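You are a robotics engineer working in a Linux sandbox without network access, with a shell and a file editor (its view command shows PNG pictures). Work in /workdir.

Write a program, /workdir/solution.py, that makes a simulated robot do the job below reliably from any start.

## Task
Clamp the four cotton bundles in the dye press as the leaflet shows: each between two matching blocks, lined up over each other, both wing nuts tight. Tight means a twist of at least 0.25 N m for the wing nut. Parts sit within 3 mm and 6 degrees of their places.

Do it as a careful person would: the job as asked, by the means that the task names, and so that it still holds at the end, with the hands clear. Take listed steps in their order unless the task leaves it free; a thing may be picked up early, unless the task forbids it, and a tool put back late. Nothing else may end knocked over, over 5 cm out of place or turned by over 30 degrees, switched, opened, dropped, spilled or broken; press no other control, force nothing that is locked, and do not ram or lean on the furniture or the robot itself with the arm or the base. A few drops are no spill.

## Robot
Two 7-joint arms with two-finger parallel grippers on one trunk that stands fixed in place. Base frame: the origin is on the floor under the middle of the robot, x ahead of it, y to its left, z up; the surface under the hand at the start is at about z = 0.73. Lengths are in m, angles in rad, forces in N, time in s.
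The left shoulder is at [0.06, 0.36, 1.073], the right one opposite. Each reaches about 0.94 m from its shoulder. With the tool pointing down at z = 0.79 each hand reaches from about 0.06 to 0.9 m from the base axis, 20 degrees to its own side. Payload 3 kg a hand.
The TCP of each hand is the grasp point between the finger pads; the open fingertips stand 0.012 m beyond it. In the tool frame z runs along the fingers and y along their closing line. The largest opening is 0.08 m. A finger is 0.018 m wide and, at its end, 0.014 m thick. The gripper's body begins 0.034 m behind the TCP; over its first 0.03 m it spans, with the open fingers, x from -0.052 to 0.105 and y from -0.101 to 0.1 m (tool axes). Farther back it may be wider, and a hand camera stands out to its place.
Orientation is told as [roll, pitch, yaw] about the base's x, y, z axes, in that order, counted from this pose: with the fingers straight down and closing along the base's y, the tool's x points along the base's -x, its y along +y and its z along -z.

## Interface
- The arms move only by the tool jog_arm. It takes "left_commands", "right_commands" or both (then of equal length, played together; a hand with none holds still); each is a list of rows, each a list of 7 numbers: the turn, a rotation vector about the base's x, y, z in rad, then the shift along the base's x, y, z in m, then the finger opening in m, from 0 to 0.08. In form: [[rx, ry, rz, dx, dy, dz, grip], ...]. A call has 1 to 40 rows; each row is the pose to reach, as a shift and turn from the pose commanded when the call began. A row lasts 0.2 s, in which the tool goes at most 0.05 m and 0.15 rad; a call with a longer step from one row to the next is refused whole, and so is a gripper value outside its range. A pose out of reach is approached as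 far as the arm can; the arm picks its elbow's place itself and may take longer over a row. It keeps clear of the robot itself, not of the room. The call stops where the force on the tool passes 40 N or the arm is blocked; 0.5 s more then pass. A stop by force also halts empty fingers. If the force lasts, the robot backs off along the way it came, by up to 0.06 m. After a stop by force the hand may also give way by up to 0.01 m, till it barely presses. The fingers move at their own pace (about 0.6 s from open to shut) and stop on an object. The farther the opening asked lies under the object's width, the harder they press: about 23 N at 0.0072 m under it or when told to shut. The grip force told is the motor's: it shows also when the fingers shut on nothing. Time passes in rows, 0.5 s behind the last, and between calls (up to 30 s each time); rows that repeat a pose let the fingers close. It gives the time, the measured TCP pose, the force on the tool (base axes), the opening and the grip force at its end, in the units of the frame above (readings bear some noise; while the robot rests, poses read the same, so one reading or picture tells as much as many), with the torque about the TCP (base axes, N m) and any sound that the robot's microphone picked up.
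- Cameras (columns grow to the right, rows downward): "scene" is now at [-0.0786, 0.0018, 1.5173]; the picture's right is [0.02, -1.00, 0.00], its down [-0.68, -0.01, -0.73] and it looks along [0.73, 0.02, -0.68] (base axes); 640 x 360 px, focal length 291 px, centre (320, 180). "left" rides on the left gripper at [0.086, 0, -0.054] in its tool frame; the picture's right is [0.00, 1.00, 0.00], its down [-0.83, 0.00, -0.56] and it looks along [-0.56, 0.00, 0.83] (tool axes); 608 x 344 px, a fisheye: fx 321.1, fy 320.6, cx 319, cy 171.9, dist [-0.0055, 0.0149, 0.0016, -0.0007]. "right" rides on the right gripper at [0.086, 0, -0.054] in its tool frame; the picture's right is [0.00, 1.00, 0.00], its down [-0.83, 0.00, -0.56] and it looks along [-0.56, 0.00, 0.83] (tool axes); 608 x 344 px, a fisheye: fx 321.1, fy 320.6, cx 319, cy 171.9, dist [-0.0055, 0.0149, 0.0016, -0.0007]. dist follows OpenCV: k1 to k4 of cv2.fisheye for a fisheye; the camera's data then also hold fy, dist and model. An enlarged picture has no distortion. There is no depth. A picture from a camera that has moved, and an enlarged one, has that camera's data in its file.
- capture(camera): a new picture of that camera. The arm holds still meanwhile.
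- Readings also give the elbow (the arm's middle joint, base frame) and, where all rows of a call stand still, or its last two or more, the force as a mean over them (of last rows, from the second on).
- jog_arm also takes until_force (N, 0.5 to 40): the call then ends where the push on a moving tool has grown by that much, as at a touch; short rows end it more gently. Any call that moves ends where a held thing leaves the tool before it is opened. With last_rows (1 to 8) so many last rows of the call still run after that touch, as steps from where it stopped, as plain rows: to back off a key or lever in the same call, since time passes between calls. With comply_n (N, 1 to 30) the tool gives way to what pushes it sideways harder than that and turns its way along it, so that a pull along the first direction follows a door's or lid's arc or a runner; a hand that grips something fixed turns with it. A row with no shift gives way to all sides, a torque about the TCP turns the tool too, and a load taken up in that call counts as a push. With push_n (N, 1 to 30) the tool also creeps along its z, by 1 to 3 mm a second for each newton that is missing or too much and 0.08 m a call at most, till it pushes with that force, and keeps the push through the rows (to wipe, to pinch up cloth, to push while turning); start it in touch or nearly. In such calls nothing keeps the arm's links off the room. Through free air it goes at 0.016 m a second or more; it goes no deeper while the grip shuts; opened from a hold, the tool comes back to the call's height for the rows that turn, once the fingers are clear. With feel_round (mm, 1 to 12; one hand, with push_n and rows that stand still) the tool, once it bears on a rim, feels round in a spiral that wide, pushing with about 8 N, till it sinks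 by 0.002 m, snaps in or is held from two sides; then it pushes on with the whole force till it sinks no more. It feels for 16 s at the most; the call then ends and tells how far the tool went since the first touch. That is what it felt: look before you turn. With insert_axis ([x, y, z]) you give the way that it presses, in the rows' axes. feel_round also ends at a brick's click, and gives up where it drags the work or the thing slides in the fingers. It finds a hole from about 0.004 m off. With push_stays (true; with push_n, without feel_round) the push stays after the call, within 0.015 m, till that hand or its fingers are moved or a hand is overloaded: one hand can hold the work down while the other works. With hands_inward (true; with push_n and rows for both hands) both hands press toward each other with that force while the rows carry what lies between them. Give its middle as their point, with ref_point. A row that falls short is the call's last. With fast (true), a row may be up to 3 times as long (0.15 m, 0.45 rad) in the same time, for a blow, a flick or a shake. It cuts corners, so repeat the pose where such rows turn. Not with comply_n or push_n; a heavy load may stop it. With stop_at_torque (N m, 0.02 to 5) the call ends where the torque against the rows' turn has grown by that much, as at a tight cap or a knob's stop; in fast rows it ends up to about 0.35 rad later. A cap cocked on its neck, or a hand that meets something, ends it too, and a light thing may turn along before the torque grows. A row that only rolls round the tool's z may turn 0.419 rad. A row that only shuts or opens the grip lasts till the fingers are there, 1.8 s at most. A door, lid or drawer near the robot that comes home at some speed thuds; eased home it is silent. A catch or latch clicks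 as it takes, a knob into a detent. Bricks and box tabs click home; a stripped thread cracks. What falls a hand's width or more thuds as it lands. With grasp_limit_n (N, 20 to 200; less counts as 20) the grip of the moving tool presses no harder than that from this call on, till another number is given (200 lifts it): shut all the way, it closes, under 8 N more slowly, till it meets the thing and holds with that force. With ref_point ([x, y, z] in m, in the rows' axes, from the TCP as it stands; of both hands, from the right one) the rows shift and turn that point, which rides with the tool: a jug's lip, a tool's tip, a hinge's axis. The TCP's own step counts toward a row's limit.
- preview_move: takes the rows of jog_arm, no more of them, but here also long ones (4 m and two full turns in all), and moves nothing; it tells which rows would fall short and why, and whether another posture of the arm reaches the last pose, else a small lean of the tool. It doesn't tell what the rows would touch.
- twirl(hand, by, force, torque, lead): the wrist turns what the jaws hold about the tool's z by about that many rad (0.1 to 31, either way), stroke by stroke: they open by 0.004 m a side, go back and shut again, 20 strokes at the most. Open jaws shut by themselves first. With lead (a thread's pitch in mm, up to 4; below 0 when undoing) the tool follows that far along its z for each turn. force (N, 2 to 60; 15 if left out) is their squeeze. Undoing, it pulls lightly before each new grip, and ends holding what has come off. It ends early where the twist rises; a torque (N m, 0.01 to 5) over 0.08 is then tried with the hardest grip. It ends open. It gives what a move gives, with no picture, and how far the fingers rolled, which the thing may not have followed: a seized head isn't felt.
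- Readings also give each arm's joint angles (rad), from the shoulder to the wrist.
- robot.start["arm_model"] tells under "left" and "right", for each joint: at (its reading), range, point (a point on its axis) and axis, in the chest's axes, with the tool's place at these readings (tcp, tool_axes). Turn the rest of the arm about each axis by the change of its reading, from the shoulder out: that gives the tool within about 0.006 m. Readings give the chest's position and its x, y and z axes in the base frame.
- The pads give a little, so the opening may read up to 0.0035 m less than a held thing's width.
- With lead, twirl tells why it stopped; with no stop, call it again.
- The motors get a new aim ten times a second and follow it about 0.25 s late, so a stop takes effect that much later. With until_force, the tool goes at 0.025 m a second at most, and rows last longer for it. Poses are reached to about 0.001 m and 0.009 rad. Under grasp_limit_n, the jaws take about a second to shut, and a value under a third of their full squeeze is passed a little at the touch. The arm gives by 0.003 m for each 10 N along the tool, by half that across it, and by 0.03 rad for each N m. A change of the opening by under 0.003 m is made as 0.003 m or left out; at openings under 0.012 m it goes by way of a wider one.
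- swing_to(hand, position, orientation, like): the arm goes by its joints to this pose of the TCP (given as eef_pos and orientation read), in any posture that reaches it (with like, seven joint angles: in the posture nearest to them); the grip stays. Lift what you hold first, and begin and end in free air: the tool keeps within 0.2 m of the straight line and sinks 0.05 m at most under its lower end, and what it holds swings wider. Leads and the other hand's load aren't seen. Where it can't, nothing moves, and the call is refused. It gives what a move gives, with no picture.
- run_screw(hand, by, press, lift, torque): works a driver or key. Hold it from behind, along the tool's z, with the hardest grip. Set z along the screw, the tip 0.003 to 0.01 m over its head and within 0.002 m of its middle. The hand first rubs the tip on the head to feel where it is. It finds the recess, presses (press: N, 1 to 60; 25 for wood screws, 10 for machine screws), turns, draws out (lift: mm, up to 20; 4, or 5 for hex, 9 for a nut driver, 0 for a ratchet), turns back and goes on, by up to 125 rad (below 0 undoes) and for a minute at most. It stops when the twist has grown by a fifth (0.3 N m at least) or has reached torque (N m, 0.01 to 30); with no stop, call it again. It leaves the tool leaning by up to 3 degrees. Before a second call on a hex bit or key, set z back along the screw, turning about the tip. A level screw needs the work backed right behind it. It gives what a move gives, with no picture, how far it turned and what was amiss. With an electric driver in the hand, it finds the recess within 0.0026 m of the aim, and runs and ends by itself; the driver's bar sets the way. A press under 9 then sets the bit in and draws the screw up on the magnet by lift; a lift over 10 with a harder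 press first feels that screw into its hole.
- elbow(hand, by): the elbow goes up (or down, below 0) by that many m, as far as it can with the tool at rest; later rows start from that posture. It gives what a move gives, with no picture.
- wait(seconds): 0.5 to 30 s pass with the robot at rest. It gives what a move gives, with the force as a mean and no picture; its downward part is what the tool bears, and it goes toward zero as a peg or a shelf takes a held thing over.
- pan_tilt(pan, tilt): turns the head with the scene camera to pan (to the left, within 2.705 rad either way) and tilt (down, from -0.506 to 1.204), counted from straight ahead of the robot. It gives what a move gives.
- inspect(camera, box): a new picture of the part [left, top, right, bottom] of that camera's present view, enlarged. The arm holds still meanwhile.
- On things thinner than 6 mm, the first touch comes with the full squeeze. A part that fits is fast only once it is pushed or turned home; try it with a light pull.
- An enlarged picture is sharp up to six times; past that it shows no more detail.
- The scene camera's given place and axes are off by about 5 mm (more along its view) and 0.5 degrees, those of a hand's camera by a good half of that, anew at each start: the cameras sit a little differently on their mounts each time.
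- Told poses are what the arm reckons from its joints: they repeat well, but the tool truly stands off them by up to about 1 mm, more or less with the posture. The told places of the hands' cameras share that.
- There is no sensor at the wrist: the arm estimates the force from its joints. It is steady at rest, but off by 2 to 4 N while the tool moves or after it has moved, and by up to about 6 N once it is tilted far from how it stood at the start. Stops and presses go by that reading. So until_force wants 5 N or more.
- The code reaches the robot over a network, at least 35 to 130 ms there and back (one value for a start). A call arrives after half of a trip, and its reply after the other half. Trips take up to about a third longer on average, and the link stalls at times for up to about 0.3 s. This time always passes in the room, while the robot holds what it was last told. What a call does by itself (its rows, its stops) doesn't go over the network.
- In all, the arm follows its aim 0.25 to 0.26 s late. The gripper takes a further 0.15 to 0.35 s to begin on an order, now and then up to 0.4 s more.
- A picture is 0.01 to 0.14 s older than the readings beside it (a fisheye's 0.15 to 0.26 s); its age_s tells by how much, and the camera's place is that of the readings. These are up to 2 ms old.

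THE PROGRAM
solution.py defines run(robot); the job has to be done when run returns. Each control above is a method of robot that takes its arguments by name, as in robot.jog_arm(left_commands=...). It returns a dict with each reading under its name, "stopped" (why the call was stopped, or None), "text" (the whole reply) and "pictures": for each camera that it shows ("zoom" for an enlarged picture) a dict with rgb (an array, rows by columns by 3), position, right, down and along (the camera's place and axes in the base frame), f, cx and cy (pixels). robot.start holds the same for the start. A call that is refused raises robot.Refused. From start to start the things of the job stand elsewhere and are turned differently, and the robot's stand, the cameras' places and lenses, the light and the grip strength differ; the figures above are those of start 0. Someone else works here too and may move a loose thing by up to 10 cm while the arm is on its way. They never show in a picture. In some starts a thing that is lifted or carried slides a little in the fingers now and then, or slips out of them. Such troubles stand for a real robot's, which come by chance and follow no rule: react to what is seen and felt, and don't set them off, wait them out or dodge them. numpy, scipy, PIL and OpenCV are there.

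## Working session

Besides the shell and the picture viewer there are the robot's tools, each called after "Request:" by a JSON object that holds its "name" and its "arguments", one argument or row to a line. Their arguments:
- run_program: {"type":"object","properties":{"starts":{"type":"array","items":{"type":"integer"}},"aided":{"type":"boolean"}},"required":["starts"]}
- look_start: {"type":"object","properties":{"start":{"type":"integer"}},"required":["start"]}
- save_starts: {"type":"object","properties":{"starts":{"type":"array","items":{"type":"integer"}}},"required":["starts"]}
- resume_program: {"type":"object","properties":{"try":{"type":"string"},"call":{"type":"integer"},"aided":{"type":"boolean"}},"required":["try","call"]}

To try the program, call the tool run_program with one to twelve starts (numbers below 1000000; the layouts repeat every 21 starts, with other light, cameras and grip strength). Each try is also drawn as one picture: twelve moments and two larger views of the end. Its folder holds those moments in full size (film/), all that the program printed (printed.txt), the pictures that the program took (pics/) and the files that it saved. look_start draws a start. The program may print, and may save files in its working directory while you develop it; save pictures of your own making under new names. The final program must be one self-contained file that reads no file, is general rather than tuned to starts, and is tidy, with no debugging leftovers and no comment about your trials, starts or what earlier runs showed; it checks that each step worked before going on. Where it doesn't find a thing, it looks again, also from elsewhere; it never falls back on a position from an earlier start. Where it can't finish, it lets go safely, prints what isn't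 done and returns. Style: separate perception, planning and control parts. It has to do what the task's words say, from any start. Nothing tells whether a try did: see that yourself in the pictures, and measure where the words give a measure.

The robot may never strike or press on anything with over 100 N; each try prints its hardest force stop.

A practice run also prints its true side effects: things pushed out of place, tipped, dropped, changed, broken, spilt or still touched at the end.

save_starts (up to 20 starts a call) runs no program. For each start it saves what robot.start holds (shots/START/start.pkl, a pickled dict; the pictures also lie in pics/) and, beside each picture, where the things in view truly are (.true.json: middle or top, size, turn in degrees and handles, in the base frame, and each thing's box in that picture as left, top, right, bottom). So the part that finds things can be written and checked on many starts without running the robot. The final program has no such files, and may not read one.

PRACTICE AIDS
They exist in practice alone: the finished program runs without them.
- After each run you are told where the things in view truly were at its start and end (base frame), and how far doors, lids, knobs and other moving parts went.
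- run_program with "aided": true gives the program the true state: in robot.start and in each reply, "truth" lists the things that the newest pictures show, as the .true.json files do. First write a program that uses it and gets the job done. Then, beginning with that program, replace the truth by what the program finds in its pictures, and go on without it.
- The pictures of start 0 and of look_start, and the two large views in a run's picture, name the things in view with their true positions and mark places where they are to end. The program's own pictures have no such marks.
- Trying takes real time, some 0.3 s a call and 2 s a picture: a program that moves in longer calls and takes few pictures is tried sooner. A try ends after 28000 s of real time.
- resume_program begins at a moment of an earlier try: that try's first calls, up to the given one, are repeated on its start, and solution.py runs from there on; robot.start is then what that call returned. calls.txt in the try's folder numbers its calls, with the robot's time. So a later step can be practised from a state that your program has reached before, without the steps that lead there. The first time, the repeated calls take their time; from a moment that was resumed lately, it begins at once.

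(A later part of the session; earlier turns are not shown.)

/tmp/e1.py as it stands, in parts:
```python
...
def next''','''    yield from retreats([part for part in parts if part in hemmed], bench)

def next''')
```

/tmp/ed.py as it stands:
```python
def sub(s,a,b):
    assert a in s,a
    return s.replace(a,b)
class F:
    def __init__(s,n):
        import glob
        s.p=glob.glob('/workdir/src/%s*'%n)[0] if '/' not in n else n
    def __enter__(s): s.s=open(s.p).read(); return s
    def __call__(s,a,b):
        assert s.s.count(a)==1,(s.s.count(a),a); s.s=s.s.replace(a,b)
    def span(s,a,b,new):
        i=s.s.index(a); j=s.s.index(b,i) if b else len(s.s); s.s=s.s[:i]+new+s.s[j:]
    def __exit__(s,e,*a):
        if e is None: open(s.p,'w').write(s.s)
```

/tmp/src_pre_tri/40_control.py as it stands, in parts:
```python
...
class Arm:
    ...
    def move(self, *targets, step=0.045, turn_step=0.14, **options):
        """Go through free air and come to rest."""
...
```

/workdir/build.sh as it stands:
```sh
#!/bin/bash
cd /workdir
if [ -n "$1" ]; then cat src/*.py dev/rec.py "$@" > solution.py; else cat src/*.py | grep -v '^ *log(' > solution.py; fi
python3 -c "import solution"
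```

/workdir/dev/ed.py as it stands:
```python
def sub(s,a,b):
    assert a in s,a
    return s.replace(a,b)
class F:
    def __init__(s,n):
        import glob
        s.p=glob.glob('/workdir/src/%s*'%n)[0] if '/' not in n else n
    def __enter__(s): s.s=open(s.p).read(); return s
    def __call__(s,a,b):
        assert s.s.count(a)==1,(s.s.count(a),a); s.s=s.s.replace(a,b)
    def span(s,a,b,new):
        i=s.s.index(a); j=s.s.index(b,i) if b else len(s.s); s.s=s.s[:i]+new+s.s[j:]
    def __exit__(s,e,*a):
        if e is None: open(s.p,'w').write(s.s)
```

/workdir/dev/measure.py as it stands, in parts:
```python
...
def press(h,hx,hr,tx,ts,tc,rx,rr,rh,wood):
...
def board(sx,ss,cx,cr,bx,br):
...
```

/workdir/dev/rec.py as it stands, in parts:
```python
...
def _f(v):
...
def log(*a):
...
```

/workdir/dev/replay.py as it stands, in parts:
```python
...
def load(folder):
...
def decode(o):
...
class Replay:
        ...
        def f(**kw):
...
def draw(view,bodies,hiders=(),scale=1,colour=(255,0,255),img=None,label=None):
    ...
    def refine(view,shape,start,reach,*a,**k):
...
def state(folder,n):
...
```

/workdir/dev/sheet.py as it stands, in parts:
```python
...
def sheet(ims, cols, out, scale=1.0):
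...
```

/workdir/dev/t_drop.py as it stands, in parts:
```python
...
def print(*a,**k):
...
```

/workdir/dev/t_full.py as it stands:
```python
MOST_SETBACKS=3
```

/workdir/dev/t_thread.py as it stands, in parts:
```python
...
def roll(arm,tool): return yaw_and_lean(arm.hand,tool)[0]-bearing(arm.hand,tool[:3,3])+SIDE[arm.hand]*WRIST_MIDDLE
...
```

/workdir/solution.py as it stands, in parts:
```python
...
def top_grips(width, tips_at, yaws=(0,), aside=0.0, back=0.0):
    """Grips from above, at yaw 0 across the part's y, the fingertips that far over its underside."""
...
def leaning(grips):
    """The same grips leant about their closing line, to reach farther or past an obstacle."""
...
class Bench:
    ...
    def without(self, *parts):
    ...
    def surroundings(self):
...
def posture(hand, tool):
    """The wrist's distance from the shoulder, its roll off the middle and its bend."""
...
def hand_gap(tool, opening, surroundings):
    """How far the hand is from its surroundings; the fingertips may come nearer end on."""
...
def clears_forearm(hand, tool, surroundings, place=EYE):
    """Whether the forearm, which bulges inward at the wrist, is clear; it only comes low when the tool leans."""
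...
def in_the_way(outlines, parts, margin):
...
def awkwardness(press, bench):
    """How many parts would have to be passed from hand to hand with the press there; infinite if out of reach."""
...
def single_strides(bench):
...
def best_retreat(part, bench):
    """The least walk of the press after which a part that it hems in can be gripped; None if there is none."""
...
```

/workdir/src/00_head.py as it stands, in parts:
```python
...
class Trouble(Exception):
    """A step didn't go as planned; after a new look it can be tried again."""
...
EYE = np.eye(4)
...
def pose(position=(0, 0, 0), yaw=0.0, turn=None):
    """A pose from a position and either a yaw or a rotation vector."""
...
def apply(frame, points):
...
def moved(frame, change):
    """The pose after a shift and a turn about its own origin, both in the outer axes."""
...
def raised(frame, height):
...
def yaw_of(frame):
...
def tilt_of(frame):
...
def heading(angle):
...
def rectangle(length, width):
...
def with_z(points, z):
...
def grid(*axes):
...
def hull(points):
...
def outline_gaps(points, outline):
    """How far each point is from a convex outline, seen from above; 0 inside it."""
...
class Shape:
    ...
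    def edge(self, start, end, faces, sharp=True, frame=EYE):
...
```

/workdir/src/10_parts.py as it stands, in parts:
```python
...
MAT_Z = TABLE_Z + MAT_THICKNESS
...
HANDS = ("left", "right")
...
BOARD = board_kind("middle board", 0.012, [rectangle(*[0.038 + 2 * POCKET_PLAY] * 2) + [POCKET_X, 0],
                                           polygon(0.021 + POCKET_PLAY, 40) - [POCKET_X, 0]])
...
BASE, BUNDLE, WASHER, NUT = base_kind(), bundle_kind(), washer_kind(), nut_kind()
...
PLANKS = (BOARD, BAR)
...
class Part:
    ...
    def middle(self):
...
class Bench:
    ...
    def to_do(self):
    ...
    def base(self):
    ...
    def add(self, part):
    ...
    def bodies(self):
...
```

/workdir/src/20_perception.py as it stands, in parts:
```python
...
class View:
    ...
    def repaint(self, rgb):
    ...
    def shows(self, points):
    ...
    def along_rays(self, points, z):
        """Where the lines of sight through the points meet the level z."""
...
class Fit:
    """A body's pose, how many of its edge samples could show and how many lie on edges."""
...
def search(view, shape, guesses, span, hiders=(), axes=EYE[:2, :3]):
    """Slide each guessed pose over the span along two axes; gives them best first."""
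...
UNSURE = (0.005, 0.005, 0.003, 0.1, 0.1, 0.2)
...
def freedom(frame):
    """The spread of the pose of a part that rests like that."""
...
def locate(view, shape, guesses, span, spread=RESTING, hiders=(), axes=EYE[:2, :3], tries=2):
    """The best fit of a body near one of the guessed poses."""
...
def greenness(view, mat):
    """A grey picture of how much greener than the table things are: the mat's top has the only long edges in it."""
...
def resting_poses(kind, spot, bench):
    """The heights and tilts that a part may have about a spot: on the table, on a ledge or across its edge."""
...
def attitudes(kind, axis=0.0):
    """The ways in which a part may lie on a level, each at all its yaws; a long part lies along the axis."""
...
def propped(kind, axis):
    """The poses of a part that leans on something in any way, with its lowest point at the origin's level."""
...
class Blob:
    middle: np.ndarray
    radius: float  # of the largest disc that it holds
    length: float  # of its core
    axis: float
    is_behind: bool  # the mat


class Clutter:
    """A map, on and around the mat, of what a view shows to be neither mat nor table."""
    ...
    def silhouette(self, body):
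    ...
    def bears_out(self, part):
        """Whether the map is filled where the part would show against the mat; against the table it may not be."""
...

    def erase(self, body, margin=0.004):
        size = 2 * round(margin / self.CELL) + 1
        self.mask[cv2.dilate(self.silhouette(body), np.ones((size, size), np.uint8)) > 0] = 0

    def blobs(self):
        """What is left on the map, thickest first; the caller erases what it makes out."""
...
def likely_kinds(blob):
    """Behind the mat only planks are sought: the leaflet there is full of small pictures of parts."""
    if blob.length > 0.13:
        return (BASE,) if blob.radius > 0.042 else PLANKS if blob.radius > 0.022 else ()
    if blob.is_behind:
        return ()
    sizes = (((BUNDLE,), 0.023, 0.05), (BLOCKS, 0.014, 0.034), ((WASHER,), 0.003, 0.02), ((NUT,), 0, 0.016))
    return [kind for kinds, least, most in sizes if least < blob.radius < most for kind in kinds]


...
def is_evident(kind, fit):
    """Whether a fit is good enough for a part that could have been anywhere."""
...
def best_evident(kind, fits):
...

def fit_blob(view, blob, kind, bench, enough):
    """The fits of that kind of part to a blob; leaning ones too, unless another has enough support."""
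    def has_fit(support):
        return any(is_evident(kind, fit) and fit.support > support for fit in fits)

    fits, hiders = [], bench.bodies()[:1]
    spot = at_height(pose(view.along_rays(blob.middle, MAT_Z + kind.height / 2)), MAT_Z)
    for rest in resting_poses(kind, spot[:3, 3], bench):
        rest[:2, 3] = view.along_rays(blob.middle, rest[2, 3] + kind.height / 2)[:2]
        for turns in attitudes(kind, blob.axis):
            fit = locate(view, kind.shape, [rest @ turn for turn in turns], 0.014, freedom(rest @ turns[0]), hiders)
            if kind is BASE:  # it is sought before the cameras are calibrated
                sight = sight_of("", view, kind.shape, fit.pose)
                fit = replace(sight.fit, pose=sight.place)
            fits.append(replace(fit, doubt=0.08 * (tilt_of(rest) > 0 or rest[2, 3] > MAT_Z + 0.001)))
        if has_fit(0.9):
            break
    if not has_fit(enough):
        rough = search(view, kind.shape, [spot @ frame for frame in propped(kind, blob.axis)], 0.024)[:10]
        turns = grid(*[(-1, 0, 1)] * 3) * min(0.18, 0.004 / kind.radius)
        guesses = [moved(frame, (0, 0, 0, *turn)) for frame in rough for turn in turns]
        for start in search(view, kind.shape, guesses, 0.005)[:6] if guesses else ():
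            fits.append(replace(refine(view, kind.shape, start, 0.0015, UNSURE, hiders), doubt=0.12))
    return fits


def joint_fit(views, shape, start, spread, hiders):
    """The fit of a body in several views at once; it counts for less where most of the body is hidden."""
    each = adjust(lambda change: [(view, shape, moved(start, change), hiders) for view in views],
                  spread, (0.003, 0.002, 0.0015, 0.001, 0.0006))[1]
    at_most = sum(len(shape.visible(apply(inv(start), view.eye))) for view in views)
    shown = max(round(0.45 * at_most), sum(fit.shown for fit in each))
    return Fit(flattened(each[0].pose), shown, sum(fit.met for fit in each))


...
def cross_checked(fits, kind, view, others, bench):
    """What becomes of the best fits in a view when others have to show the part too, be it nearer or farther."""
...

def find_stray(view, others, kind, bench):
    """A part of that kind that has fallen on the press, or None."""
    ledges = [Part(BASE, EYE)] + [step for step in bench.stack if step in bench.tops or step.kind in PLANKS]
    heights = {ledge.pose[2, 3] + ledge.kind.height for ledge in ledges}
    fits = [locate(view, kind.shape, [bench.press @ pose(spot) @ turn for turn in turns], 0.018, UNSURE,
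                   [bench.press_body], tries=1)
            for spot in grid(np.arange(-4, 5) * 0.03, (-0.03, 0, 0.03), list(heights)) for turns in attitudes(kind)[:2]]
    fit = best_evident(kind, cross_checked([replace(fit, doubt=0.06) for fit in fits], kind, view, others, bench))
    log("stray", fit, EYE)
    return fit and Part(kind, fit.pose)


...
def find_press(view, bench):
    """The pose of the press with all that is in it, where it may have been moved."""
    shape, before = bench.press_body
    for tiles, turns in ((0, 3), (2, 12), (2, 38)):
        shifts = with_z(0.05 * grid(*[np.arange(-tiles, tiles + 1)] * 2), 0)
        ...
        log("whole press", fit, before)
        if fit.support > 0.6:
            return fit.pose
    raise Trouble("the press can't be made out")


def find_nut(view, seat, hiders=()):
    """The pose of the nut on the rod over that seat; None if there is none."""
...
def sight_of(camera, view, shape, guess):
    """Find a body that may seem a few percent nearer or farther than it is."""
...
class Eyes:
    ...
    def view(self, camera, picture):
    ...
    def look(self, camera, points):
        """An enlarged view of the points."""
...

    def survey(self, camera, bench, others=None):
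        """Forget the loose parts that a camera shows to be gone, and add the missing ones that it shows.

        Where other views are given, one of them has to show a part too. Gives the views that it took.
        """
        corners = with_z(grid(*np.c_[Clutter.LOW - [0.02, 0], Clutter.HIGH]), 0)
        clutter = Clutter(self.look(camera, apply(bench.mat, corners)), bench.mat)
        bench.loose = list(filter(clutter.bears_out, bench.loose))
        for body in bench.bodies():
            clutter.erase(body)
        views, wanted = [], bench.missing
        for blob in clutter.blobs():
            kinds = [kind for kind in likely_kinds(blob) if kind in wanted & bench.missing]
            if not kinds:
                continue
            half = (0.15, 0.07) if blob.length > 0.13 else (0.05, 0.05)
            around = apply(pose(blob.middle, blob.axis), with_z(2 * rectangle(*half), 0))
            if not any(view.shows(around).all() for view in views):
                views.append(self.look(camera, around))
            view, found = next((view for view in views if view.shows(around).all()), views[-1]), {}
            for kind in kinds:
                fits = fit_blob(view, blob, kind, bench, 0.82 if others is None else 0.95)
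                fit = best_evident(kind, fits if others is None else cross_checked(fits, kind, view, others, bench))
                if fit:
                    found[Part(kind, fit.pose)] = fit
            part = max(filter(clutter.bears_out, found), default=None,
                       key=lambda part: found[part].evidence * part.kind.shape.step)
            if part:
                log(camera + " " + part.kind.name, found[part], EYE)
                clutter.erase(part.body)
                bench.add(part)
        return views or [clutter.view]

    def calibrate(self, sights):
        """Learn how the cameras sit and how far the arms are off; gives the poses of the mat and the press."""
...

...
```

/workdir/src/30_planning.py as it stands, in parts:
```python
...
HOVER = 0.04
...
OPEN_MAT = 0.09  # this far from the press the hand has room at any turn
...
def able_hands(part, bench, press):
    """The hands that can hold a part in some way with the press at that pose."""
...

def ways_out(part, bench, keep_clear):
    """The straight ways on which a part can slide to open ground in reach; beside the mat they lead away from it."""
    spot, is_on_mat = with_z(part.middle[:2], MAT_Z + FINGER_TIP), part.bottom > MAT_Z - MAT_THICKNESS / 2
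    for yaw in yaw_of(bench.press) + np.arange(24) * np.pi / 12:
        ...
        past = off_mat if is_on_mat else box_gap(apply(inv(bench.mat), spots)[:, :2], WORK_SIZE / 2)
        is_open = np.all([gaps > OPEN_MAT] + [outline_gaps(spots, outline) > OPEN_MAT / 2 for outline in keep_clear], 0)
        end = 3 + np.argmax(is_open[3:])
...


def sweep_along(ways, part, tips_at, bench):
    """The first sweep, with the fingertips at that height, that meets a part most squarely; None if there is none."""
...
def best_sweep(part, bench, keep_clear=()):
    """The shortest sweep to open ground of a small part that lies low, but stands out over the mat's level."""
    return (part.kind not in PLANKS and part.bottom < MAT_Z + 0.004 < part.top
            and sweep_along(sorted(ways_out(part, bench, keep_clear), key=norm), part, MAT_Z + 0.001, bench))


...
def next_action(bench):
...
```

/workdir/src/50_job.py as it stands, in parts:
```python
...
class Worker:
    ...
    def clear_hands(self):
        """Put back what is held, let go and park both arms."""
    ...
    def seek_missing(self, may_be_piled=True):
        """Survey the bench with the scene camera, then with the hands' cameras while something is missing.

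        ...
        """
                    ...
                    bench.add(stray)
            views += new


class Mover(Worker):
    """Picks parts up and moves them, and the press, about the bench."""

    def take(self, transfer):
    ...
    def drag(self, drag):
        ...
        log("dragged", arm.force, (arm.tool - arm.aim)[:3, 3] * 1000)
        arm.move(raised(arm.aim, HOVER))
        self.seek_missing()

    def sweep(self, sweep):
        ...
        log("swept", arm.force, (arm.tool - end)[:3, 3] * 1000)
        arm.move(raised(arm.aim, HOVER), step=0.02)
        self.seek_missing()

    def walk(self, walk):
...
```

```bash
cd /workdir && cp -r src /tmp/src_085 && sed -n 1,30p src/00_head.py && PYTHONPATH=dev python3 - <<'E'
from ed import F
with F('20') as f:
    f('''        self.repaint(cv2.GaussianBlur(picture["rgb"].astype(np.float32), (0, 0), 0.8))
''','''        self.rgb = cv2.GaussianBlur(picture["rgb"].astype(np.float32), (0, 0), 0.8)
''')
    f('''    def repaint(self, rgb):
        self.rgb, self._edge_maps, self._blurred = rgb, {}, {1: rgb}

''','')
    f('''    def edge_maps(self, shrink):
        """How clearly the shrunk picture has an edge at each pixel, for eight directions."""
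        if shrink not in self._edge_maps:
            small = cv2.resize(self.rgb, None, fx=1 / shrink, fy=1 / shrink, interpolation=cv2.INTER_AREA)
            across, down = (cv2.Sobel(small, -1, *order, scale=1 / 8) for order in ((1, 0), (0, 1)))
            light = cv2.blur(small.mean(2), (3, 3)) + 25
            slopes = np.array([norm(c * across + s * down, axis=2) / light
                               for c, s in heading(np.arange(8) * np.pi / 8).astype(np.float32)])
            slopes = np.maximum(slopes - np.roll(slopes, 4, 0), 0)
            self._edge_maps[shrink] = np.array([cv2.GaussianBlur(s / (s + 0.08), (0, 0), 0.7) for s in slopes])
        return self._edge_maps[shrink]
''','''    @lru_cache(8)
    def edge_maps(self, shrink):
        """How clearly the shrunk picture has an edge at each pixel, for eight directions."""
        small = cv2.resize(self.rgb, None, fx=1 / shrink, fy=1 / shrink, interpolation=cv2.INTER_AREA)
        across, down = (cv2.Sobel(small, -1, *order, scale=1 / 8) for order in ((1, 0), (0, 1)))
        light = cv2.blur(small.mean(2), (3, 3)) + 25
        slopes = np.array([norm(c * across + s * down, axis=2) / light
                           for c, s in heading(np.arange(8) * np.pi / 8).astype(np.float32)])
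        slopes = np.maximum(slopes - np.roll(slopes, 4, 0), 0)
        return np.array([cv2.GaussianBlur(s / (s + 0.08), (0, 0), 0.7) for s in slopes])

    @lru_cache(8)
    def blurred(self, coarse):
        return cv2.GaussianBlur(self.rgb, (0, 0), 0.8 * np.sqrt(coarse ** 2 - 1)) if coarse > 1 else self.rgb
''')
    f('''        if coarse not in self._blurred:
            self._blurred[coarse] = cv2.GaussianBlur(self.rgb, (0, 0), 0.8 * np.sqrt(coarse ** 2 - 1))
        image, normals, reach = self._blurred[coarse], normals * coarse, max(2.5, reach / coarse)
''','''        image, normals, reach = self.blurred(coarse), normals * coarse, max(2.5, reach / coarse)
''')
    f('view.repaint(greenness(view, rough))','view.rgb = greenness(view, rough)')
with F('00') as f:
    f('from functools import cache','from functools import cache, lru_cache')
E
grep -n "repaint" dev/*.py | head; cat > /tmp/p1.py <<'E'
import sys,glob,time; sys.path.insert(0,'/workdir/dev')
from replay import *
for s in sys.argv[1:]:
    s,_,n=s.partition('@'); f='runs/085_start'+s
    st=sorted(int(p.split('_')[-1][:-4]) for p in glob.glob(f+'/state_*'))
    for k in ([int(n)] if n else st[-7::3]):
        job=state(f,k); b=job.bench; S.log=lambda *a:None
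        print(s,k,'todo',b.to_do[0].kind.name,'missing',[x.name for x in b.missing], 'press',b.press[:3,3])
        for p in b.loose:
            if p.is_piled or (p.kind is b.to_do[0].kind):
                L=S.inv(b.press)@p.pose
                print('   ',p.kind.name,np.round(L[:3,3]*1000),'axis',np.round(L[:3,2],2),'yaw',round(np.degrees(S.yaw_of(L))),'piled',p.is_piled,'hands',S.able_hands(p,b,b.press))
E
./build.sh dev/t_full.py && python3 /tmp/p1.py 2030 2016 2035 2019 2028
```

```text
"""Clamp four cotton bundles in the dye press, in the order of its leaflet.

The file has five parts: geometry and the models of the parts, perception (pictures to poses),
planning (poses to grips, paths and places), control (arm moves) and the job that joins them.
Poses are 4 x 4 matrices in the robot's base frame; a part's origin is the middle of its underside.
"""
from collections import Counter
from contextlib import suppress
from dataclasses import dataclass, field, replace
from functools import cache
from itertools import product
from typing import NamedTuple

import cv2
import numpy as np
from numpy.linalg import inv, norm
from scipy.optimize import least_squares
from scipy.spatial.transform import Rotation


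class Trouble(Exception):
    """A step didn't go as planned; after a new look it can be tried again."""


# ======================================================================================
# Geometry
# ======================================================================================

EYE = np.eye(4)
UP = np.array([0.0, 0.0, 1.0])
dev/final_v2.py:609:        self.repaint(cv2.GaussianBlur(picture["rgb"].astype(np.float32), (0, 0), 0.8))
dev/final_v2.py:620:    def repaint(self, rgb):
dev/final_v2.py:1200:            view.repaint(greenness(view, rough))
dev/final_v3.py:609:        self.repaint(cv2.GaussianBlur(picture["rgb"].astype(np.float32), (0, 0), 0.8))
dev/final_v3.py:620:    def repaint(self, rgb):
dev/final_v3.py:1205:            view.repaint(greenness(view, rough))
2030 248 todo cotton bundle missing [] press [ 0.7245 -0.0139  0.7389]
    cotton bundle [309.  54.   0.] axis [ 0. -0.  1.] yaw 97 piled False hands {'right'}
    cotton bundle [311. -41.   0.] axis [ 0. -0.  1.] yaw 89 piled False hands {'right'}
    cotton bundle [211. -43.   0.] axis [ 0. -0.  1.] yaw 175 piled False hands {'right'}
    cotton bundle [48. 19. 35.] axis [0.   0.35 0.94] yaw 1 piled True hands set()
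2030 460 todo cotton bundle missing [] press [ 0.7247 -0.0139  0.739 ]
    cotton bundle [309.  54.  -0.] axis [ 0. -0.  1.] yaw 97 piled False hands {'right'}
    cotton bundle [311. -41.  -0.] axis [ 0. -0.  1.] yaw 89 piled False hands {'right'}
    cotton bundle [211. -43.  -0.] axis [ 0. -0.  1.] yaw 175 piled False hands {'right'}
    cotton bundle [48. 19. 33.] axis [-0.02  0.26  0.96] yaw 89 piled True hands set()
2030 692 todo cotton bundle missing [] press [ 0.7247 -0.0137  0.739 ]
    cotton bundle [309.  54.   0.] axis [ 0. -0.  1.] yaw 97 piled False hands {'right'}
    cotton bundle [311. -41.   0.] axis [ 0. -0.  1.] yaw 89 piled False hands {'right'}
    cotton bundle [211. -43.   0.] axis [ 0. -0.  1.] yaw 175 piled False hands {'right'}
    cotton bundle [48. 19. 36.] axis [0.   0.35 0.94] yaw 1 piled True hands set()
2016 349 todo cotton bundle missing [] press [ 0.7289 -0.0172  0.739 ]
    cotton bundle [306. -18.   0.] axis [-0. -0.  1.] yaw 91 piled False hands {'right'}
    cotton bundle [ 298. -113.    0.] axis [-0. -0.  1.] yaw 83 piled False hands {'right'}
    cotton bundle [ 91. -30.  25.] axis [-0. -0.  1.] yaw 77 piled True hands set()
2016 547 todo cotton bundle missing ['middle board'] press [ 0.7285 -0.0171  0.7389]
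    cotton bundle [ 298. -113.    0.] axis [-0. -0.  1.] yaw 84 piled False hands {'right'}
    cotton bundle [-223.  117.    0.] axis [-0. -0.  1.] yaw 85 piled False hands {'left'}
    cotton bundle [305. -18.   0.] axis [-0. -0.  1.] yaw 92 piled False hands {'right'}
2016 929 todo cotton bundle missing ['middle board'] press [ 0.729  -0.0178  0.739 ]
    cotton bundle [ 297. -113.    0.] axis [-0. -0.  1.] yaw 84 piled False hands {'right'}
    cotton bundle [-224.  116.    0.] axis [-0. -0.  1.] yaw 85 piled False hands {'left'}
    cotton bundle [310. -18.   0.] axis [-0. -0.  1.] yaw 90 piled False hands {'right'}
2035 1048 todo wing nut missing [] press [ 0.7251 -0.0006  0.7389]
    wing nut [142. -45.   1.] axis [-0.  0.  1.] yaw -150 piled False hands set()
2035 1114 todo wing nut missing [] press [ 0.725  -0.0005  0.739 ]
    wing nut [142. -45.  -0.] axis [-0.  0.  1.] yaw -150 piled False hands set()
2035 1180 todo wing nut missing [] press [ 0.7251 -0.0005  0.739 ]
    wing nut [142. -45.   1.] axis [-0.  0.  1.] yaw -150 piled False hands set()
2019 981 todo wing nut missing ['wing nut'] press [ 0.7142 -0.032   0.7388]
2019 1214 todo wing nut missing ['wing nut'] press [ 0.7145 -0.0316  0.7388]
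2019 1449 todo wing nut missing ['wing nut'] press [ 0.7145 -0.0318  0.7389]
2028 718 todo cotton bundle missing ['hexagon block'] press [ 0.7103 -0.0303  0.7391]
    cotton bundle [374.  -7.  -0.] axis [-0.  0.  1.] yaw 98 piled False hands {'right'}
    cotton bundle [231. -10.  -0.] axis [-0.  0.  1.] yaw -117 piled False hands {'right'}
    cotton bundle [39. -0. 35.] axis [-0.  0.  1.] yaw 0 piled True hands {'right', 'left'}
2028 975 todo hexagon block missing ['hexagon block'] press [ 0.7102 -0.0302  0.7392]
2028 1241 todo hexagon block missing ['hexagon block'] press [ 0.7104 -0.0302  0.7392]
```

```bash
cd /workdir && cat > /tmp/p2.py <<'E'
import sys,glob,time; sys.path.insert(0,'/workdir/dev')
from replay import *
ims=[]
for s,a,lo,hi in (('2016',349,355,440),('2023',403,420,480),('2027',304,320,390)):
    f='runs/085_start'+s; job=state(f,a); b=job.bench; L=load(f)[1]; last=None; c=0
    for n in range(lo,hi):
        nm,k,o=L[n-1]
        if isinstance(o,str): continue
        job.link.readings.update(o)
        if nm=='inspect' and k['box'][2]-k['box'][0]>330 and last!='inspect':
            v=job.eyes.view(k['camera'],decode(o)['pictures']['zoom']); cl=S.Clutter(v,b.mat)
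            bad=[(p.kind.name,round(float(cl.whole[(cl.silhouette(p.body)>0)&cl.judged].mean()),2),int(((cl.silhouette(p.body)>0)&cl.judged).sum())) for p in b.loose if not cl.bears_out(p) and p.kind not in S.BLOCKS]
            print(s,n,k['camera'],bad)
            if bad and c<2:
                c+=1; ims.append(draw(v,[p.body for p in b.loose if not cl.bears_out(p)],label=s+' %d'%n)); ims.append(cv2.resize(np.dstack([cl.whole*200+cl.judged*50]*3).astype(np.uint8)[::-1,::-1],(608,240)))
        last=nm
sheet(ims,4,'/tmp/s.png',0.6)
E
python3 /tmp/p2.py
```

```text
2016 368 right []
2016 385 right []
2016 392 left []
2016 397 left []
2016 402 right []
2016 408 right []
2016 422 right []
2016 439 right []
2023 420 right []
2023 427 right []
2023 431 right []
2023 436 left []
2023 440 left [('cotton bundle', 0.47, 195)]
2023 446 right []
2023 450 right []
2023 456 left []
2023 460 left [('wing nut', 0.14, 1229)]
2023 471 right []
2023 479 right []
2027 323 left []
2027 330 right []
2027 335 right []
2027 341 left []
2027 345 left []
2027 350 right []
2027 355 right []
2027 361 left []
2027 366 left []
2027 374 right []
2027 378 right []
2027 384 left [('washer', 0.09, 238)]
2027 388 left [('washer', 0.12, 252)]
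```

View /tmp/s.png

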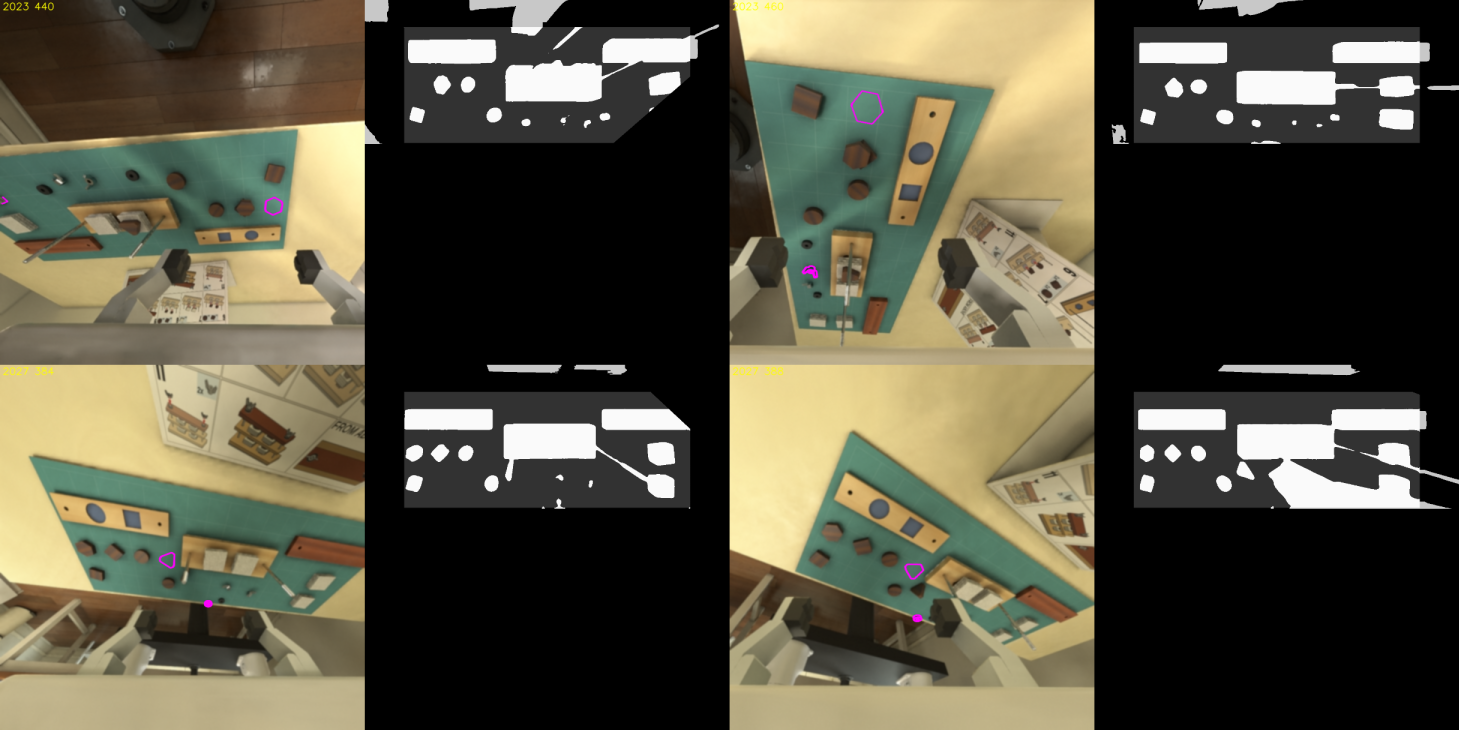

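```bash
cd /workdir && cat > /tmp/p3.py <<'E'
import sys,glob,time; sys.path.insert(0,'/workdir/dev')
from replay import *
def groups(f,job,lo,hi):
    L=load(f)[1]; G=[]
    for n in range(lo,min(hi,len(L)+1)):
        nm,k,o=L[n-1]
        if isinstance(o,str): continue
        job.link.readings.update(o)
        if nm=='inspect':
            v=job.eyes.view(k['camera'],decode(o)['pictures']['zoom']); v.n=n
            if not G or np.linalg.norm(G[-1][1][0].eye-v.eye)>0.005: G.append((k['camera'],[]))
            G[-1][1].append(v)
    return G
if __name__=='__main__':
  ims=[]
  for s,a,lo,hi in (('2016',349,355,385),('2027',390,396,440)):
    f='runs/085_start'+s; job=state(f,a); b=job.bench; board=[p for p in b.loose if p.kind is S.BOARD][0]; b.loose=[]
    G=groups(f,job,lo,hi); S.log=lambda *a:None
    print(s,[(c,[v.n for v in vs]) for c,vs in G])
    for c,vs in G:
        cl=S.Clutter(vs[0],b.mat); cl.erase(b.press_body)
        bl=[(round(x.radius,3),round(x.length,3),[k.name for k in S.likely_kinds(x)][:2]) for x in cl.blobs() if np.linalg.norm(x.middle-board.middle)<0.05]
        print(' ',c,bl,cl.bears_out(board),['%d:%.2f/%d'%(v.n,ft.support,ft.shown) for v in vs for ft in [S.refine(v,S.BOARD.shape,board.pose,0.002,hiders=b.bodies())] if ft.shown>100])
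E
python3 /tmp/p3.py; awk '$1>=355 && $1<=400' runs/085_start2016/log.txt | cut -c1-150 | head -30
```

```text
2016 [('right', [355]), ('scene', [358, 359, 360, 361, 362, 363, 364, 365]), ('right', [368, 369, 370, 371, 372, 373, 374, 375, 376, 377, 378, 379, 380, 381, 382])]
  right [] True []
  scene [(0.038, np.float64(0.216), ['middle board', 'clamp bar'])] True ['358:1.00/446', '360:1.00/446', '362:1.00/152', '363:0.98/320']
  right [] True []
2027 [('left', [396]), ('scene', [399, 400, 401, 402, 403, 404, 405]), ('right', [408, 409, 410, 411, 412, 413, 414, 415, 416, 417, 418, 419, 420, 421, 422, 423]), ('right', [426, 427, 428, 429, 430]), ('left', [435, 436, 437, 438])]
  left [] True []
  scene [(0.037, np.float64(0.217), ['middle board', 'clamp bar'])] True ['399:0.99/446', '401:0.98/446', '403:1.00/108']
  right [] True ['408:0.96/119', '416:0.90/119', '423:0.94/118']
  right [(0.031, np.float64(0.058), ['cotton bundle', 'triangle block'])] True ['426:1.00/241', '428:0.97/127', '430:0.91/135']
  left [(0.036, np.float64(0.224), ['middle board', 'clamp bar'])] True ['435:0.98/446', '436:0.95/446']
355 press 0.89/436 [-0.3 -0.0 0.1] [0.0 -0.0 0.0]
365 missing ['cotton bundle', 'triangle block', 'hexagon block', 'middle board', 'round block', 'square block', 'clamp bar', 'washer', 'wing nut']
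371 right cotton bundle 0.97/176 [632.7 -320.7 739.0] [0.0 0.0 -3.2]
372 right hexagon block 0.96/142 [744.3 422.0 739.0] [0.0 0.0 53.3]
373 right round block 0.92/124 [699.4 223.3 738.3] [0.0 0.0 11.1]
374 right square block 0.97/180 [742.6 344.0 739.0] [0.0 0.0 44.0]
375 right square block 0.93/135 [654.6 424.8 738.2] [0.0 0.0 73.5]
376 right triangle block 0.96/166 [739.0 187.8 739.0] [0.0 0.0 118.8]
376 right round block 0.88/110 [740.9 266.1 739.0] [0.0 0.0 5.4]
378 right washer 0.90/177 [589.5 -149.6 739.0] [0.0 0.0 -3.5]
379 right washer 0.93/179 [603.8 145.1 739.0] [0.0 0.0 -4.8]
380 right wing nut 0.88/240 [593.6 -40.3 739.0] [0.0 0.0 60.7]
381 right wing nut 0.87/321 [616.4 -97.5 739.0] [0.0 0.0 30.3]
382 missing ['cotton bundle', 'middle board', 'clamp bar']
386 right clamp bar 0.89/458 [829.3 -285.6 739.0] [-0.0 -0.0 -91.3]
387 right cotton bundle 0.96/257 [728.1 -323.0 739.0] [0.0 0.0 5.0]
387 missing ['cotton bundle', 'middle board']
393 left middle board 0.92/644 [842.2 314.4 739.0] [-0.0 -0.0 -91.3]
394 missing ['cotton bundle']
397 missing ['cotton bundle']
```

```bash
cd /workdir && awk '$1>=476' runs/085_start2034/log.txt | cut -c1-150 | head -12; echo; grep -h "whole press" runs/08[1-5]*/log.txt runs/07[3-9]*/log.txt 2>/dev/null | awk '{split($4,a,"/"); printf "%.1f\n",a[1]}' | sort | uniq -c; n=$(grep DROP runs/085_start2017/log.txt | head -1 | cut -d' ' -f1); grep -E "DROP|TROUBLE|whole press|twist|withstood|stop" runs/085_start2017/log.txt | grep -v -E "injected|thud" | cut -c1-130 | tail -32
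```

```text
476 stop None heard: thud
476 DROP middle board [732.0 -11.0 928.0] in press [10.0 0.0 189.0]
477 TROUBLE injected drop 
483 whole press 0.57/800 [1.1 -0.1 -0.3] [0.0 -0.0 0.0]
483 whole press 0.58/800 [1.1 -0.1 -0.3] [0.0 -0.0 0.0]
483 whole press 0.58/800 [1.1 -0.1 -0.3] [0.0 -0.0 0.0]
483 TROUBLE the press can't be made out 
488 whole press 0.58/800 [1.1 -0.2 -0.3] [0.0 -0.0 -0.0]
488 whole press 0.58/800 [1.1 -0.2 -0.3] [0.0 -0.0 -0.0]
488 whole press 0.58/800 [1.1 -0.2 -0.3] [0.0 -0.0 -0.0]
488 TROUBLE the press can't be made out 
493 whole press 0.59/800 [1.0 -0.2 -0.3] [0.0 -0.0 -0.0]

      1 0.4
     23 0.6
      1 0.7
     47 0.8
    182 0.9
    209 1.0
566 DROP round block [616.0 198.0 912.0] in press [-145.0 -104.0 173.0]
573 whole press 0.94/797 [0.5 -0.3 -0.1] [-0.0 0.0 -0.0]
594 DROP round block [720.0 96.0 932.0] in press [-42.0 0.0 193.0]
601 whole press 0.91/797 [0.5 -0.0 0.2] [0.0 0.0 -0.1]
662 whole press 0.96/816 [0.5 0.2 -0.2] [-0.0 0.0 -0.0]
711 TROUBLE the cotton bundle isn't where it was expected 
716 whole press 0.96/839 [0.5 0.2 0.2] [-0.0 0.0 -0.0]
755 DROP cotton bundle [558.0 -127.0 839.0] in press [180.0 -163.0 101.0]
762 whole press 0.96/839 [0.3 0.6 0.2] [-0.0 0.0 0.0]
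841 DROP square block [678.0 381.0 830.0] in press [-327.0 -40.0 91.0]
848 whole press 0.94/973 [0.5 0.0 -0.2] [-0.0 0.0 0.0]
905 DROP clamp bar [720.0 64.0 913.0] in press [-10.0 -0.0 174.0]
912 whole press 0.61/1043 [0.2 0.2 -0.1] [-0.0 0.0 0.1]
957 DROP clamp bar [720.0 45.0 929.0] in press [9.0 -0.0 190.0]
964 whole press 0.61/1044 [0.6 0.3 0.1] [-0.0 0.0 -0.0]
1024 whole press 0.93/992 [0.7 0.5 0.2] [0.0 0.0 -0.0]
1059 DROP washer [660.0 -77.0 928.0] in press [131.0 -61.0 189.0]
1066 whole press 0.94/1061 [0.7 -0.1 0.0] [-0.0 0.0 -0.0]
1112 DROP wing nut [560.0 40.0 811.0] in press [13.0 -161.0 72.0]
1119 whole press 0.94/1131 [0.6 0.7 -0.1] [-0.0 0.0 0.1]
1146 DROP wing nut [720.0 162.0 914.0] in press [-108.0 0.0 175.0]
1149 stop stopped in row 3 (left hand): the held thing left the tool; the commanded pose is now the measured one
1154 whole press 0.86/1117 [-7.4 -1.5 0.0] [-0.0 0.0 5.1]
1206 stop stopped in row 10 (left hand): the force on the tool changed by as much as was asked; the commanded pose now lies on the
1220 whole press 0.82/1255 [-0.2 -0.1 -0.0] [-0.0 0.0 0.2]
1264 stop stopped in row 13 (left hand): the force on the tool changed by as much as was asked; the commanded pose now lies on the
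1365 stop stopped in row 10 (left hand): the torque grew by the amount asked; the commanded pose is now the measured one
1378 stop stopped in row 10 (right hand): the torque grew by the amount asked; the commanded pose is now the measured one
1391 twist 0.52
1392 withstood 0.51
1404 twist 0.46
1405 withstood 0.40
```

```bash
cd /workdir && PYTHONPATH=dev python3 - <<'E'
from ed import F
with F('20') as f:
    f('''        if fit.support > 0.6:
            return fit.pose
    raise Trouble("the press can't be made out")
''','''        if fit.support > 0.6:
            break
    if fit.support < 0.45:  # a plank that has fallen on it hides less than half
        raise Trouble("the press can't be made out")
    return fit.pose
''')
    f('''    is_behind: bool  # the mat

''','''    is_behind: bool  # the mat
    is_cut: bool = False  # it borders on a known part, which may take up the rest of it

''')
    f('''    def erase(self, body, margin=0.004):
''','''    def borders(self, blob, part):
        corners = apply(part.pose, np.concatenate(part.kind.shape.corners))
        return outline_gaps(blob.middle[None], hull(self.view.along_rays(corners, MAT_Z)))[0] < blob.radius + 0.006

    def erase(self, body, margin=0.004):
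''')
    f('''    return [kind for kinds, least, most in sizes if least < blob.radius < most for kind in kinds]
''','''    return [kind for kinds, least, most in sizes if least * (not blob.is_cut) < blob.radius < most for kind in kinds]
''')
    s=f.s if hasattr(f,'s') else None
    old=open('/workdir/src/20_perception.py').read()
    a=old.index('def fit_blob('); b=old.index('def joint_fit(')
    f(old[a:b],'''def has_fit(kind, fits, support):
    return any(is_evident(kind, fit) and fit.support > support for fit in fits)


def spot_under(view, blob, kind):
    return with_z(view.along_rays(blob.middle, MAT_Z + kind.height / 2)[:2], MAT_Z)


def resting_fits(view, blob, kind, bench):
    """The fits to a blob of that kind of part, lying on a level or across a known edge."""
    fits, hiders, span = [], bench.bodies()[:1], 0.026 if blob.is_cut else 0.014
    for rest in resting_poses(kind, spot_under(view, blob, kind), bench):
        rest[:2, 3] = view.along_rays(blob.middle, rest[2, 3] + kind.height / 2)[:2]
        for turns in attitudes(kind, blob.axis):
            fit = locate(view, kind.shape, [rest @ turn for turn in turns], span, freedom(rest @ turns[0]), hiders)
            if kind is BASE:  # it is sought before the cameras are calibrated
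                sight = sight_of("", view, kind.shape, fit.pose)
                fit = replace(sight.fit, pose=sight.place)
            fits.append(replace(fit, doubt=0.08 * (tilt_of(rest) > 0 or rest[2, 3] > MAT_Z + 0.001)))
        if has_fit(kind, fits, 0.9):
            break
    return fits


def leaning_fits(view, blob, kind, bench):
    """The fits to a blob of that kind of part, leaning in any way."""
    spot, turns = pose(spot_under(view, blob, kind)), grid(*[(-1, 0, 1)] * 3) * min(0.18, 0.004 / kind.radius)
    rough = search(view, kind.shape, [spot @ frame for frame in propped(kind, blob.axis)], 0.024)[:10]
    guesses = [moved(frame, (0, 0, 0, *turn)) for frame in rough for turn in turns]
    starts = search(view, kind.shape, guesses, 0.005)[:6] if guesses else []
    return [replace(refine(view, kind.shape, start, 0.0015, UNSURE, bench.bodies()[:1]), doubt=0.12)
            for start in starts]


''')
    f('''def find_stray(view, others, kind, bench):''','''def readings_of(blob, kinds, view, others, bench):
    """The parts that a blob may be, the likeliest first. Where other views are given, one has to show them too."""
    fits = {kind: resting_fits(view, blob, kind, bench) for kind in kinds}
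    if not any(has_fit(kind, fits[kind], 0.82 if others is None else 0.93) for kind in kinds):
        fits = {kind: fits[kind] + leaning_fits(view, blob, kind, bench) for kind in kinds}
    if others is not None:
        fits = {kind: cross_checked(fits[kind], kind, view, others, bench) for kind in kinds}
    best = {kind: fit for kind in kinds if (fit := best_evident(kind, fits[kind]))}
    log("readings", *["%s %.2f/%d" % (kind.name, fit.support, fit.shown) for kind, fit in best.items()])
    return [Part(kind, best[kind].pose) for kind in sorted(best, key=lambda kind: -best[kind].evidence * kind.shape.step)]


def find_stray(view, others, kind, bench):''')
    a=old.index('    def survey('); b=old.index('    def calibrate(')
    f(old[a:b],'''    def survey(self, camera, bench, others=None):
        """Add the missing parts that a camera shows; the scene camera also tells which loose parts are gone.

        Where other views are given, one of them has to show a part too. Gives the views that it took.
        """
        corners = with_z(grid(*np.c_[Clutter.LOW - [0.02, 0], Clutter.HIGH]), 0)
        clutter = Clutter(self.look(camera, apply(bench.mat, corners)), bench.mat)
        if camera not in HANDS:
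            bench.loose = list(filter(clutter.bears_out, bench.loose))
        for body in bench.bodies():
            clutter.erase(body)
        views, wanted = [], bench.missing
        for blob in clutter.blobs():
            blob.is_cut = others is not None and any(clutter.borders(blob, part) for part in bench.loose)
            kinds = [kind for kind in likely_kinds(blob) if kind in wanted & bench.missing]
            if not kinds:
                continue
            half = (0.15, 0.07) if blob.length > 0.13 else (0.05, 0.05)
            around = apply(pose(blob.middle, blob.axis), with_z(2 * rectangle(*half), 0))
            if not any(view.shows(around).all() for view in views):
                views.append(self.look(camera, around))
            view = next((view for view in views if view.shows(around).all()), views[-1])
            parts = readings_of(blob, kinds, view, others, bench) if others != [] else []
            part = next(filter(clutter.bears_out, parts), None)
            if part:
                log(camera + " " + part.kind.name, Fit(part.pose, 0, 0), EYE)
                clutter.erase(part.body)
                bench.add(part)
        return views or [clutter.view]

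''')
with F('30') as f:
    f('''def ways_out(part, bench, keep_clear):
    """The straight ways on which a part can slide to open ground in reach; beside the mat they lead away from it."""
''','''def ways_out(part, bench, keep_clear, room):
    """The straight ways on which a part can slide to that far from the press; beside the mat they lead away from it."""
''')
    f('np.all([gaps > OPEN_MAT] +','np.all([gaps > room] +')
    f('''    """The shortest sweep to open ground of a small part that lies low, but stands out over the mat's level."""
    return (part.kind not in PLANKS and part.bottom < MAT_Z + 0.004 < part.top
            and sweep_along(sorted(ways_out(part, bench, keep_clear), key=norm), part, MAT_Z + 0.001, bench))
''','''    """The shortest sweep to open ground, or else toward it, of a small part that stands out over the mat's level."""
    if part.kind in PLANKS or not part.bottom < MAT_Z + 0.004 < part.top:
        return None
    gap = part.gap(bench.base.footprint) + part.kind.radius
    sweeps = (sweep_along(sorted(ways_out(part, bench, keep_clear, room), key=norm), part, MAT_Z + 0.001, bench)
              for room in [OPEN_MAT] + [gap + 0.02] * int(gap + 0.02 < OPEN_MAT))
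    return next(filter(None, sweeps), None)
''')
with F('50') as f:
    f('''        arm.move(raised(arm.aim, HOVER))
        self.seek_missing()
''','''        arm.move(raised(arm.aim, HOVER))
        self.seek_missing(may_be_piled=False)
''')
    f('''        arm.move(raised(arm.aim, HOVER), step=0.02)
        self.seek_missing()
''','''        arm.move(raised(arm.aim, HOVER), step=0.02)
        self.seek_missing(may_be_piled=False)
''')
    f('''            views += new

''','''            views += new
        if bench.missing and may_be_piled:
            self.clear_hands()
            self.eyes.survey("scene", bench)

''')
E
./build.sh dev/t_full.py; cat > /tmp/p4.py <<'E'
import sys,glob,time; sys.path.insert(0,'/workdir/dev')
from replay import *
job=state('runs/085_start2035',1048); b=job.bench; S.log=lambda *a:None
t=time.time(); a=S.next_action(b); print(S._f(a),time.time()-t)
p=b.loose[0]
for room in (0.09,0.045): print([np.round(w[:2]*1000) for w in S.ways_out(p,b,(),room)])
E
python3 /tmp/p4.py; python3 - <<'E'
import pickle
print(list(pickle.load(open('/workdir/dev/strays.pkl','rb'))))
E
```

```text
None 14.640056848526001
[array([ 11., -79.]), array([ 35., -83.]), array([ 55., -71.]), array([ 96., -73.]), array([-99.,  13.]), array([-89., -12.]), array([-83., -35.]), array([-71., -55.]), array([-54., -72.]), array([-30., -74.]), array([-10., -79.])]
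[array([  5., -40.]), array([ 15., -37.]), array([ 24., -32.]), array([ 40., -30.]), array([ 65., -26.]), array([-50.,   6.]), array([-50.,  -7.]), array([-46., -19.]), array([-32., -24.]), array([-24., -32.]), array([-15., -37.]), array([ -5., -40.])]
['084_start2016@622', '084_start2016@731', '084_start2019@252', '084_start2019@379', '084_start2019@457', '084_start2019@580', '084_start2019@658', '084_start2020@223', '084_start2021@479', '084_start2023@391', '084_start2024@408', '084_start2024@489', '084_start2024@560', '084_start2024@716', '084_start2024@825', '084_start2024@1015', '084_start2027@164', '084_start2027@263', '084_start2027@483', '084_start2027@621', '084_start2027@730', '084_start2027@802', '084_start2027@838', '084_start2027@914', '084_start2028@337', '084_start2028@381', '084_start2028@526', '084_start2029@174', '084_start2029@254', '084_start2029@473', '084_start2029@822', '084_start2029@890', '084_start2030@176', '084_start2030@283', '084_start2030@363', '084_start2031@320']
```

```bash
cd /workdir && cat > /tmp/p4.py <<'E'
import sys,glob,time; sys.path.insert(0,'/workdir/dev')
from replay import *
from solution import *
job=state('runs/085_start2035',1048); b=job.bench; S.log=lambda *a:None
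part=b.loose[0]; everything, others = b.surroundings(), b.without(part).surroundings()
way=list(ways_out(part,b,(),0.09))[4]; upright = top_grips(0, 0.001, np.arange(4) * np.pi / 2)
print(part.bottom,part.top,b.press[:3,:3])
for aside in (-0.015,0.015):
    frame = pose(with_z(part.middle[:2], MAT_Z), np.arctan2(way[1], way[0]))
    back = apply(inv(frame), with_z(part.footprint, 0))[:, 0].min()
    for i,push in enumerate(upright+leaning(upright)):
        t=frame @ pose((back -0.022, aside, 0)) @ push.tool
        print(aside,i,np.round(apply(inv(b.press),t[:3,3])*1000),'gap %.1f'%(1000*hand_gap(t,0,everything)),np.round(posture('right',t),2),clears_forearm('right',t,everything))
E
python3 /tmp/p4.py | awk 'NR<4 || $0 !~ /gap -[0-9][0-9]/'
```

```text
0.7397777274124447 0.7615777274124448 [[ 0.135   0.9908 -0.    ]
 [-0.9908  0.135  -0.    ]
 [-0.      0.      1.    ]]
0.015 12 [167.  -8.  16.] gap -9.9 [ 0.74 -1.15  1.98] True
0.015 13 [169. -13.  15.] gap -2.7 [0.61 0.8  0.78] True
```

```bash
cd /workdir && PYTHONPATH=dev python3 - <<'E'
from ed import F
with F('30') as f:
    f('''        for end, pull, swing in product((-1, 1), np.arange(0.01, 0.075, 0.01), np.arange(-0.8, 0.9, 0.2))))''',
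      '''        for end, pull, swing in product((-1, 1), 0.01 * np.arange(8), 0.2 * np.arange(-4, 5)) if pull or swing))''')
E
./build.sh dev/t_full.py; cat > /tmp/p4.py <<'E'
import sys,glob,time; sys.path.insert(0,'/workdir/dev')
from replay import *
from solution import *
job=state('runs/085_start2035',1048); b=job.bench; S.log=lambda *a:None
part=b.loose[0]
for w in single_strides(b):
    s=w.strides[0]
    if s.first_pull<0.015: print(S._f(w), bool(in_the_way(w.swept,[part],min(0.007, part.gap(b.base.footprint) - 0.001))), awkwardness(w.goal,b), able_hands(part,b,w.goal))
print(S._f(best_retreat(part,b)), part.gap(b.base.footprint), in_the_way([b.base.footprint], b.loose, 1e-6))
E
python3 /tmp/p4.py
```

```text
WALK (0.649 0.012 0.739 y-116 t0) 1:0.000,-2.04,0.000 True 0 {'right'}
WALK (0.674 0.003 0.739 y-105 t0) 1:0.000,-1.84,0.000 True 0 set()
WALK (0.699 -0.002 0.739 y-93 t0) 1:0.000,-1.64,0.000 True 0 set()
WALK (0.750 0.005 0.739 y-70 t0) 1:0.000,-1.24,0.000 False 0 {'right'}
WALK (0.774 0.016 0.739 y-59 t0) 1:0.000,-1.04,0.000 False inf {'right', 'left'}
WALK (0.646 -0.007 0.739 y-116 t0) 1:0.010,-2.04,0.010 True 0 {'right'}
WALK (0.672 -0.017 0.739 y-105 t0) 1:0.010,-1.84,0.010 True 0 set()
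WALK (0.700 -0.021 0.739 y-93 t0) 1:0.010,-1.64,0.010 True 0 set()
WALK (0.728 -0.020 0.739 y-82 t0) 1:0.010,-1.44,0.010 True 0 set()
WALK (0.755 -0.014 0.739 y-70 t0) 1:0.010,-1.24,0.010 True 0 {'right'}
WALK (0.780 -0.002 0.739 y-59 t0) 1:0.010,-1.04,0.010 True inf {'right', 'left'}
WALK (0.750 0.005 0.739 y-70 t0) 1:0.000,-1.24,0.000 0.0036243117093460917 []
```

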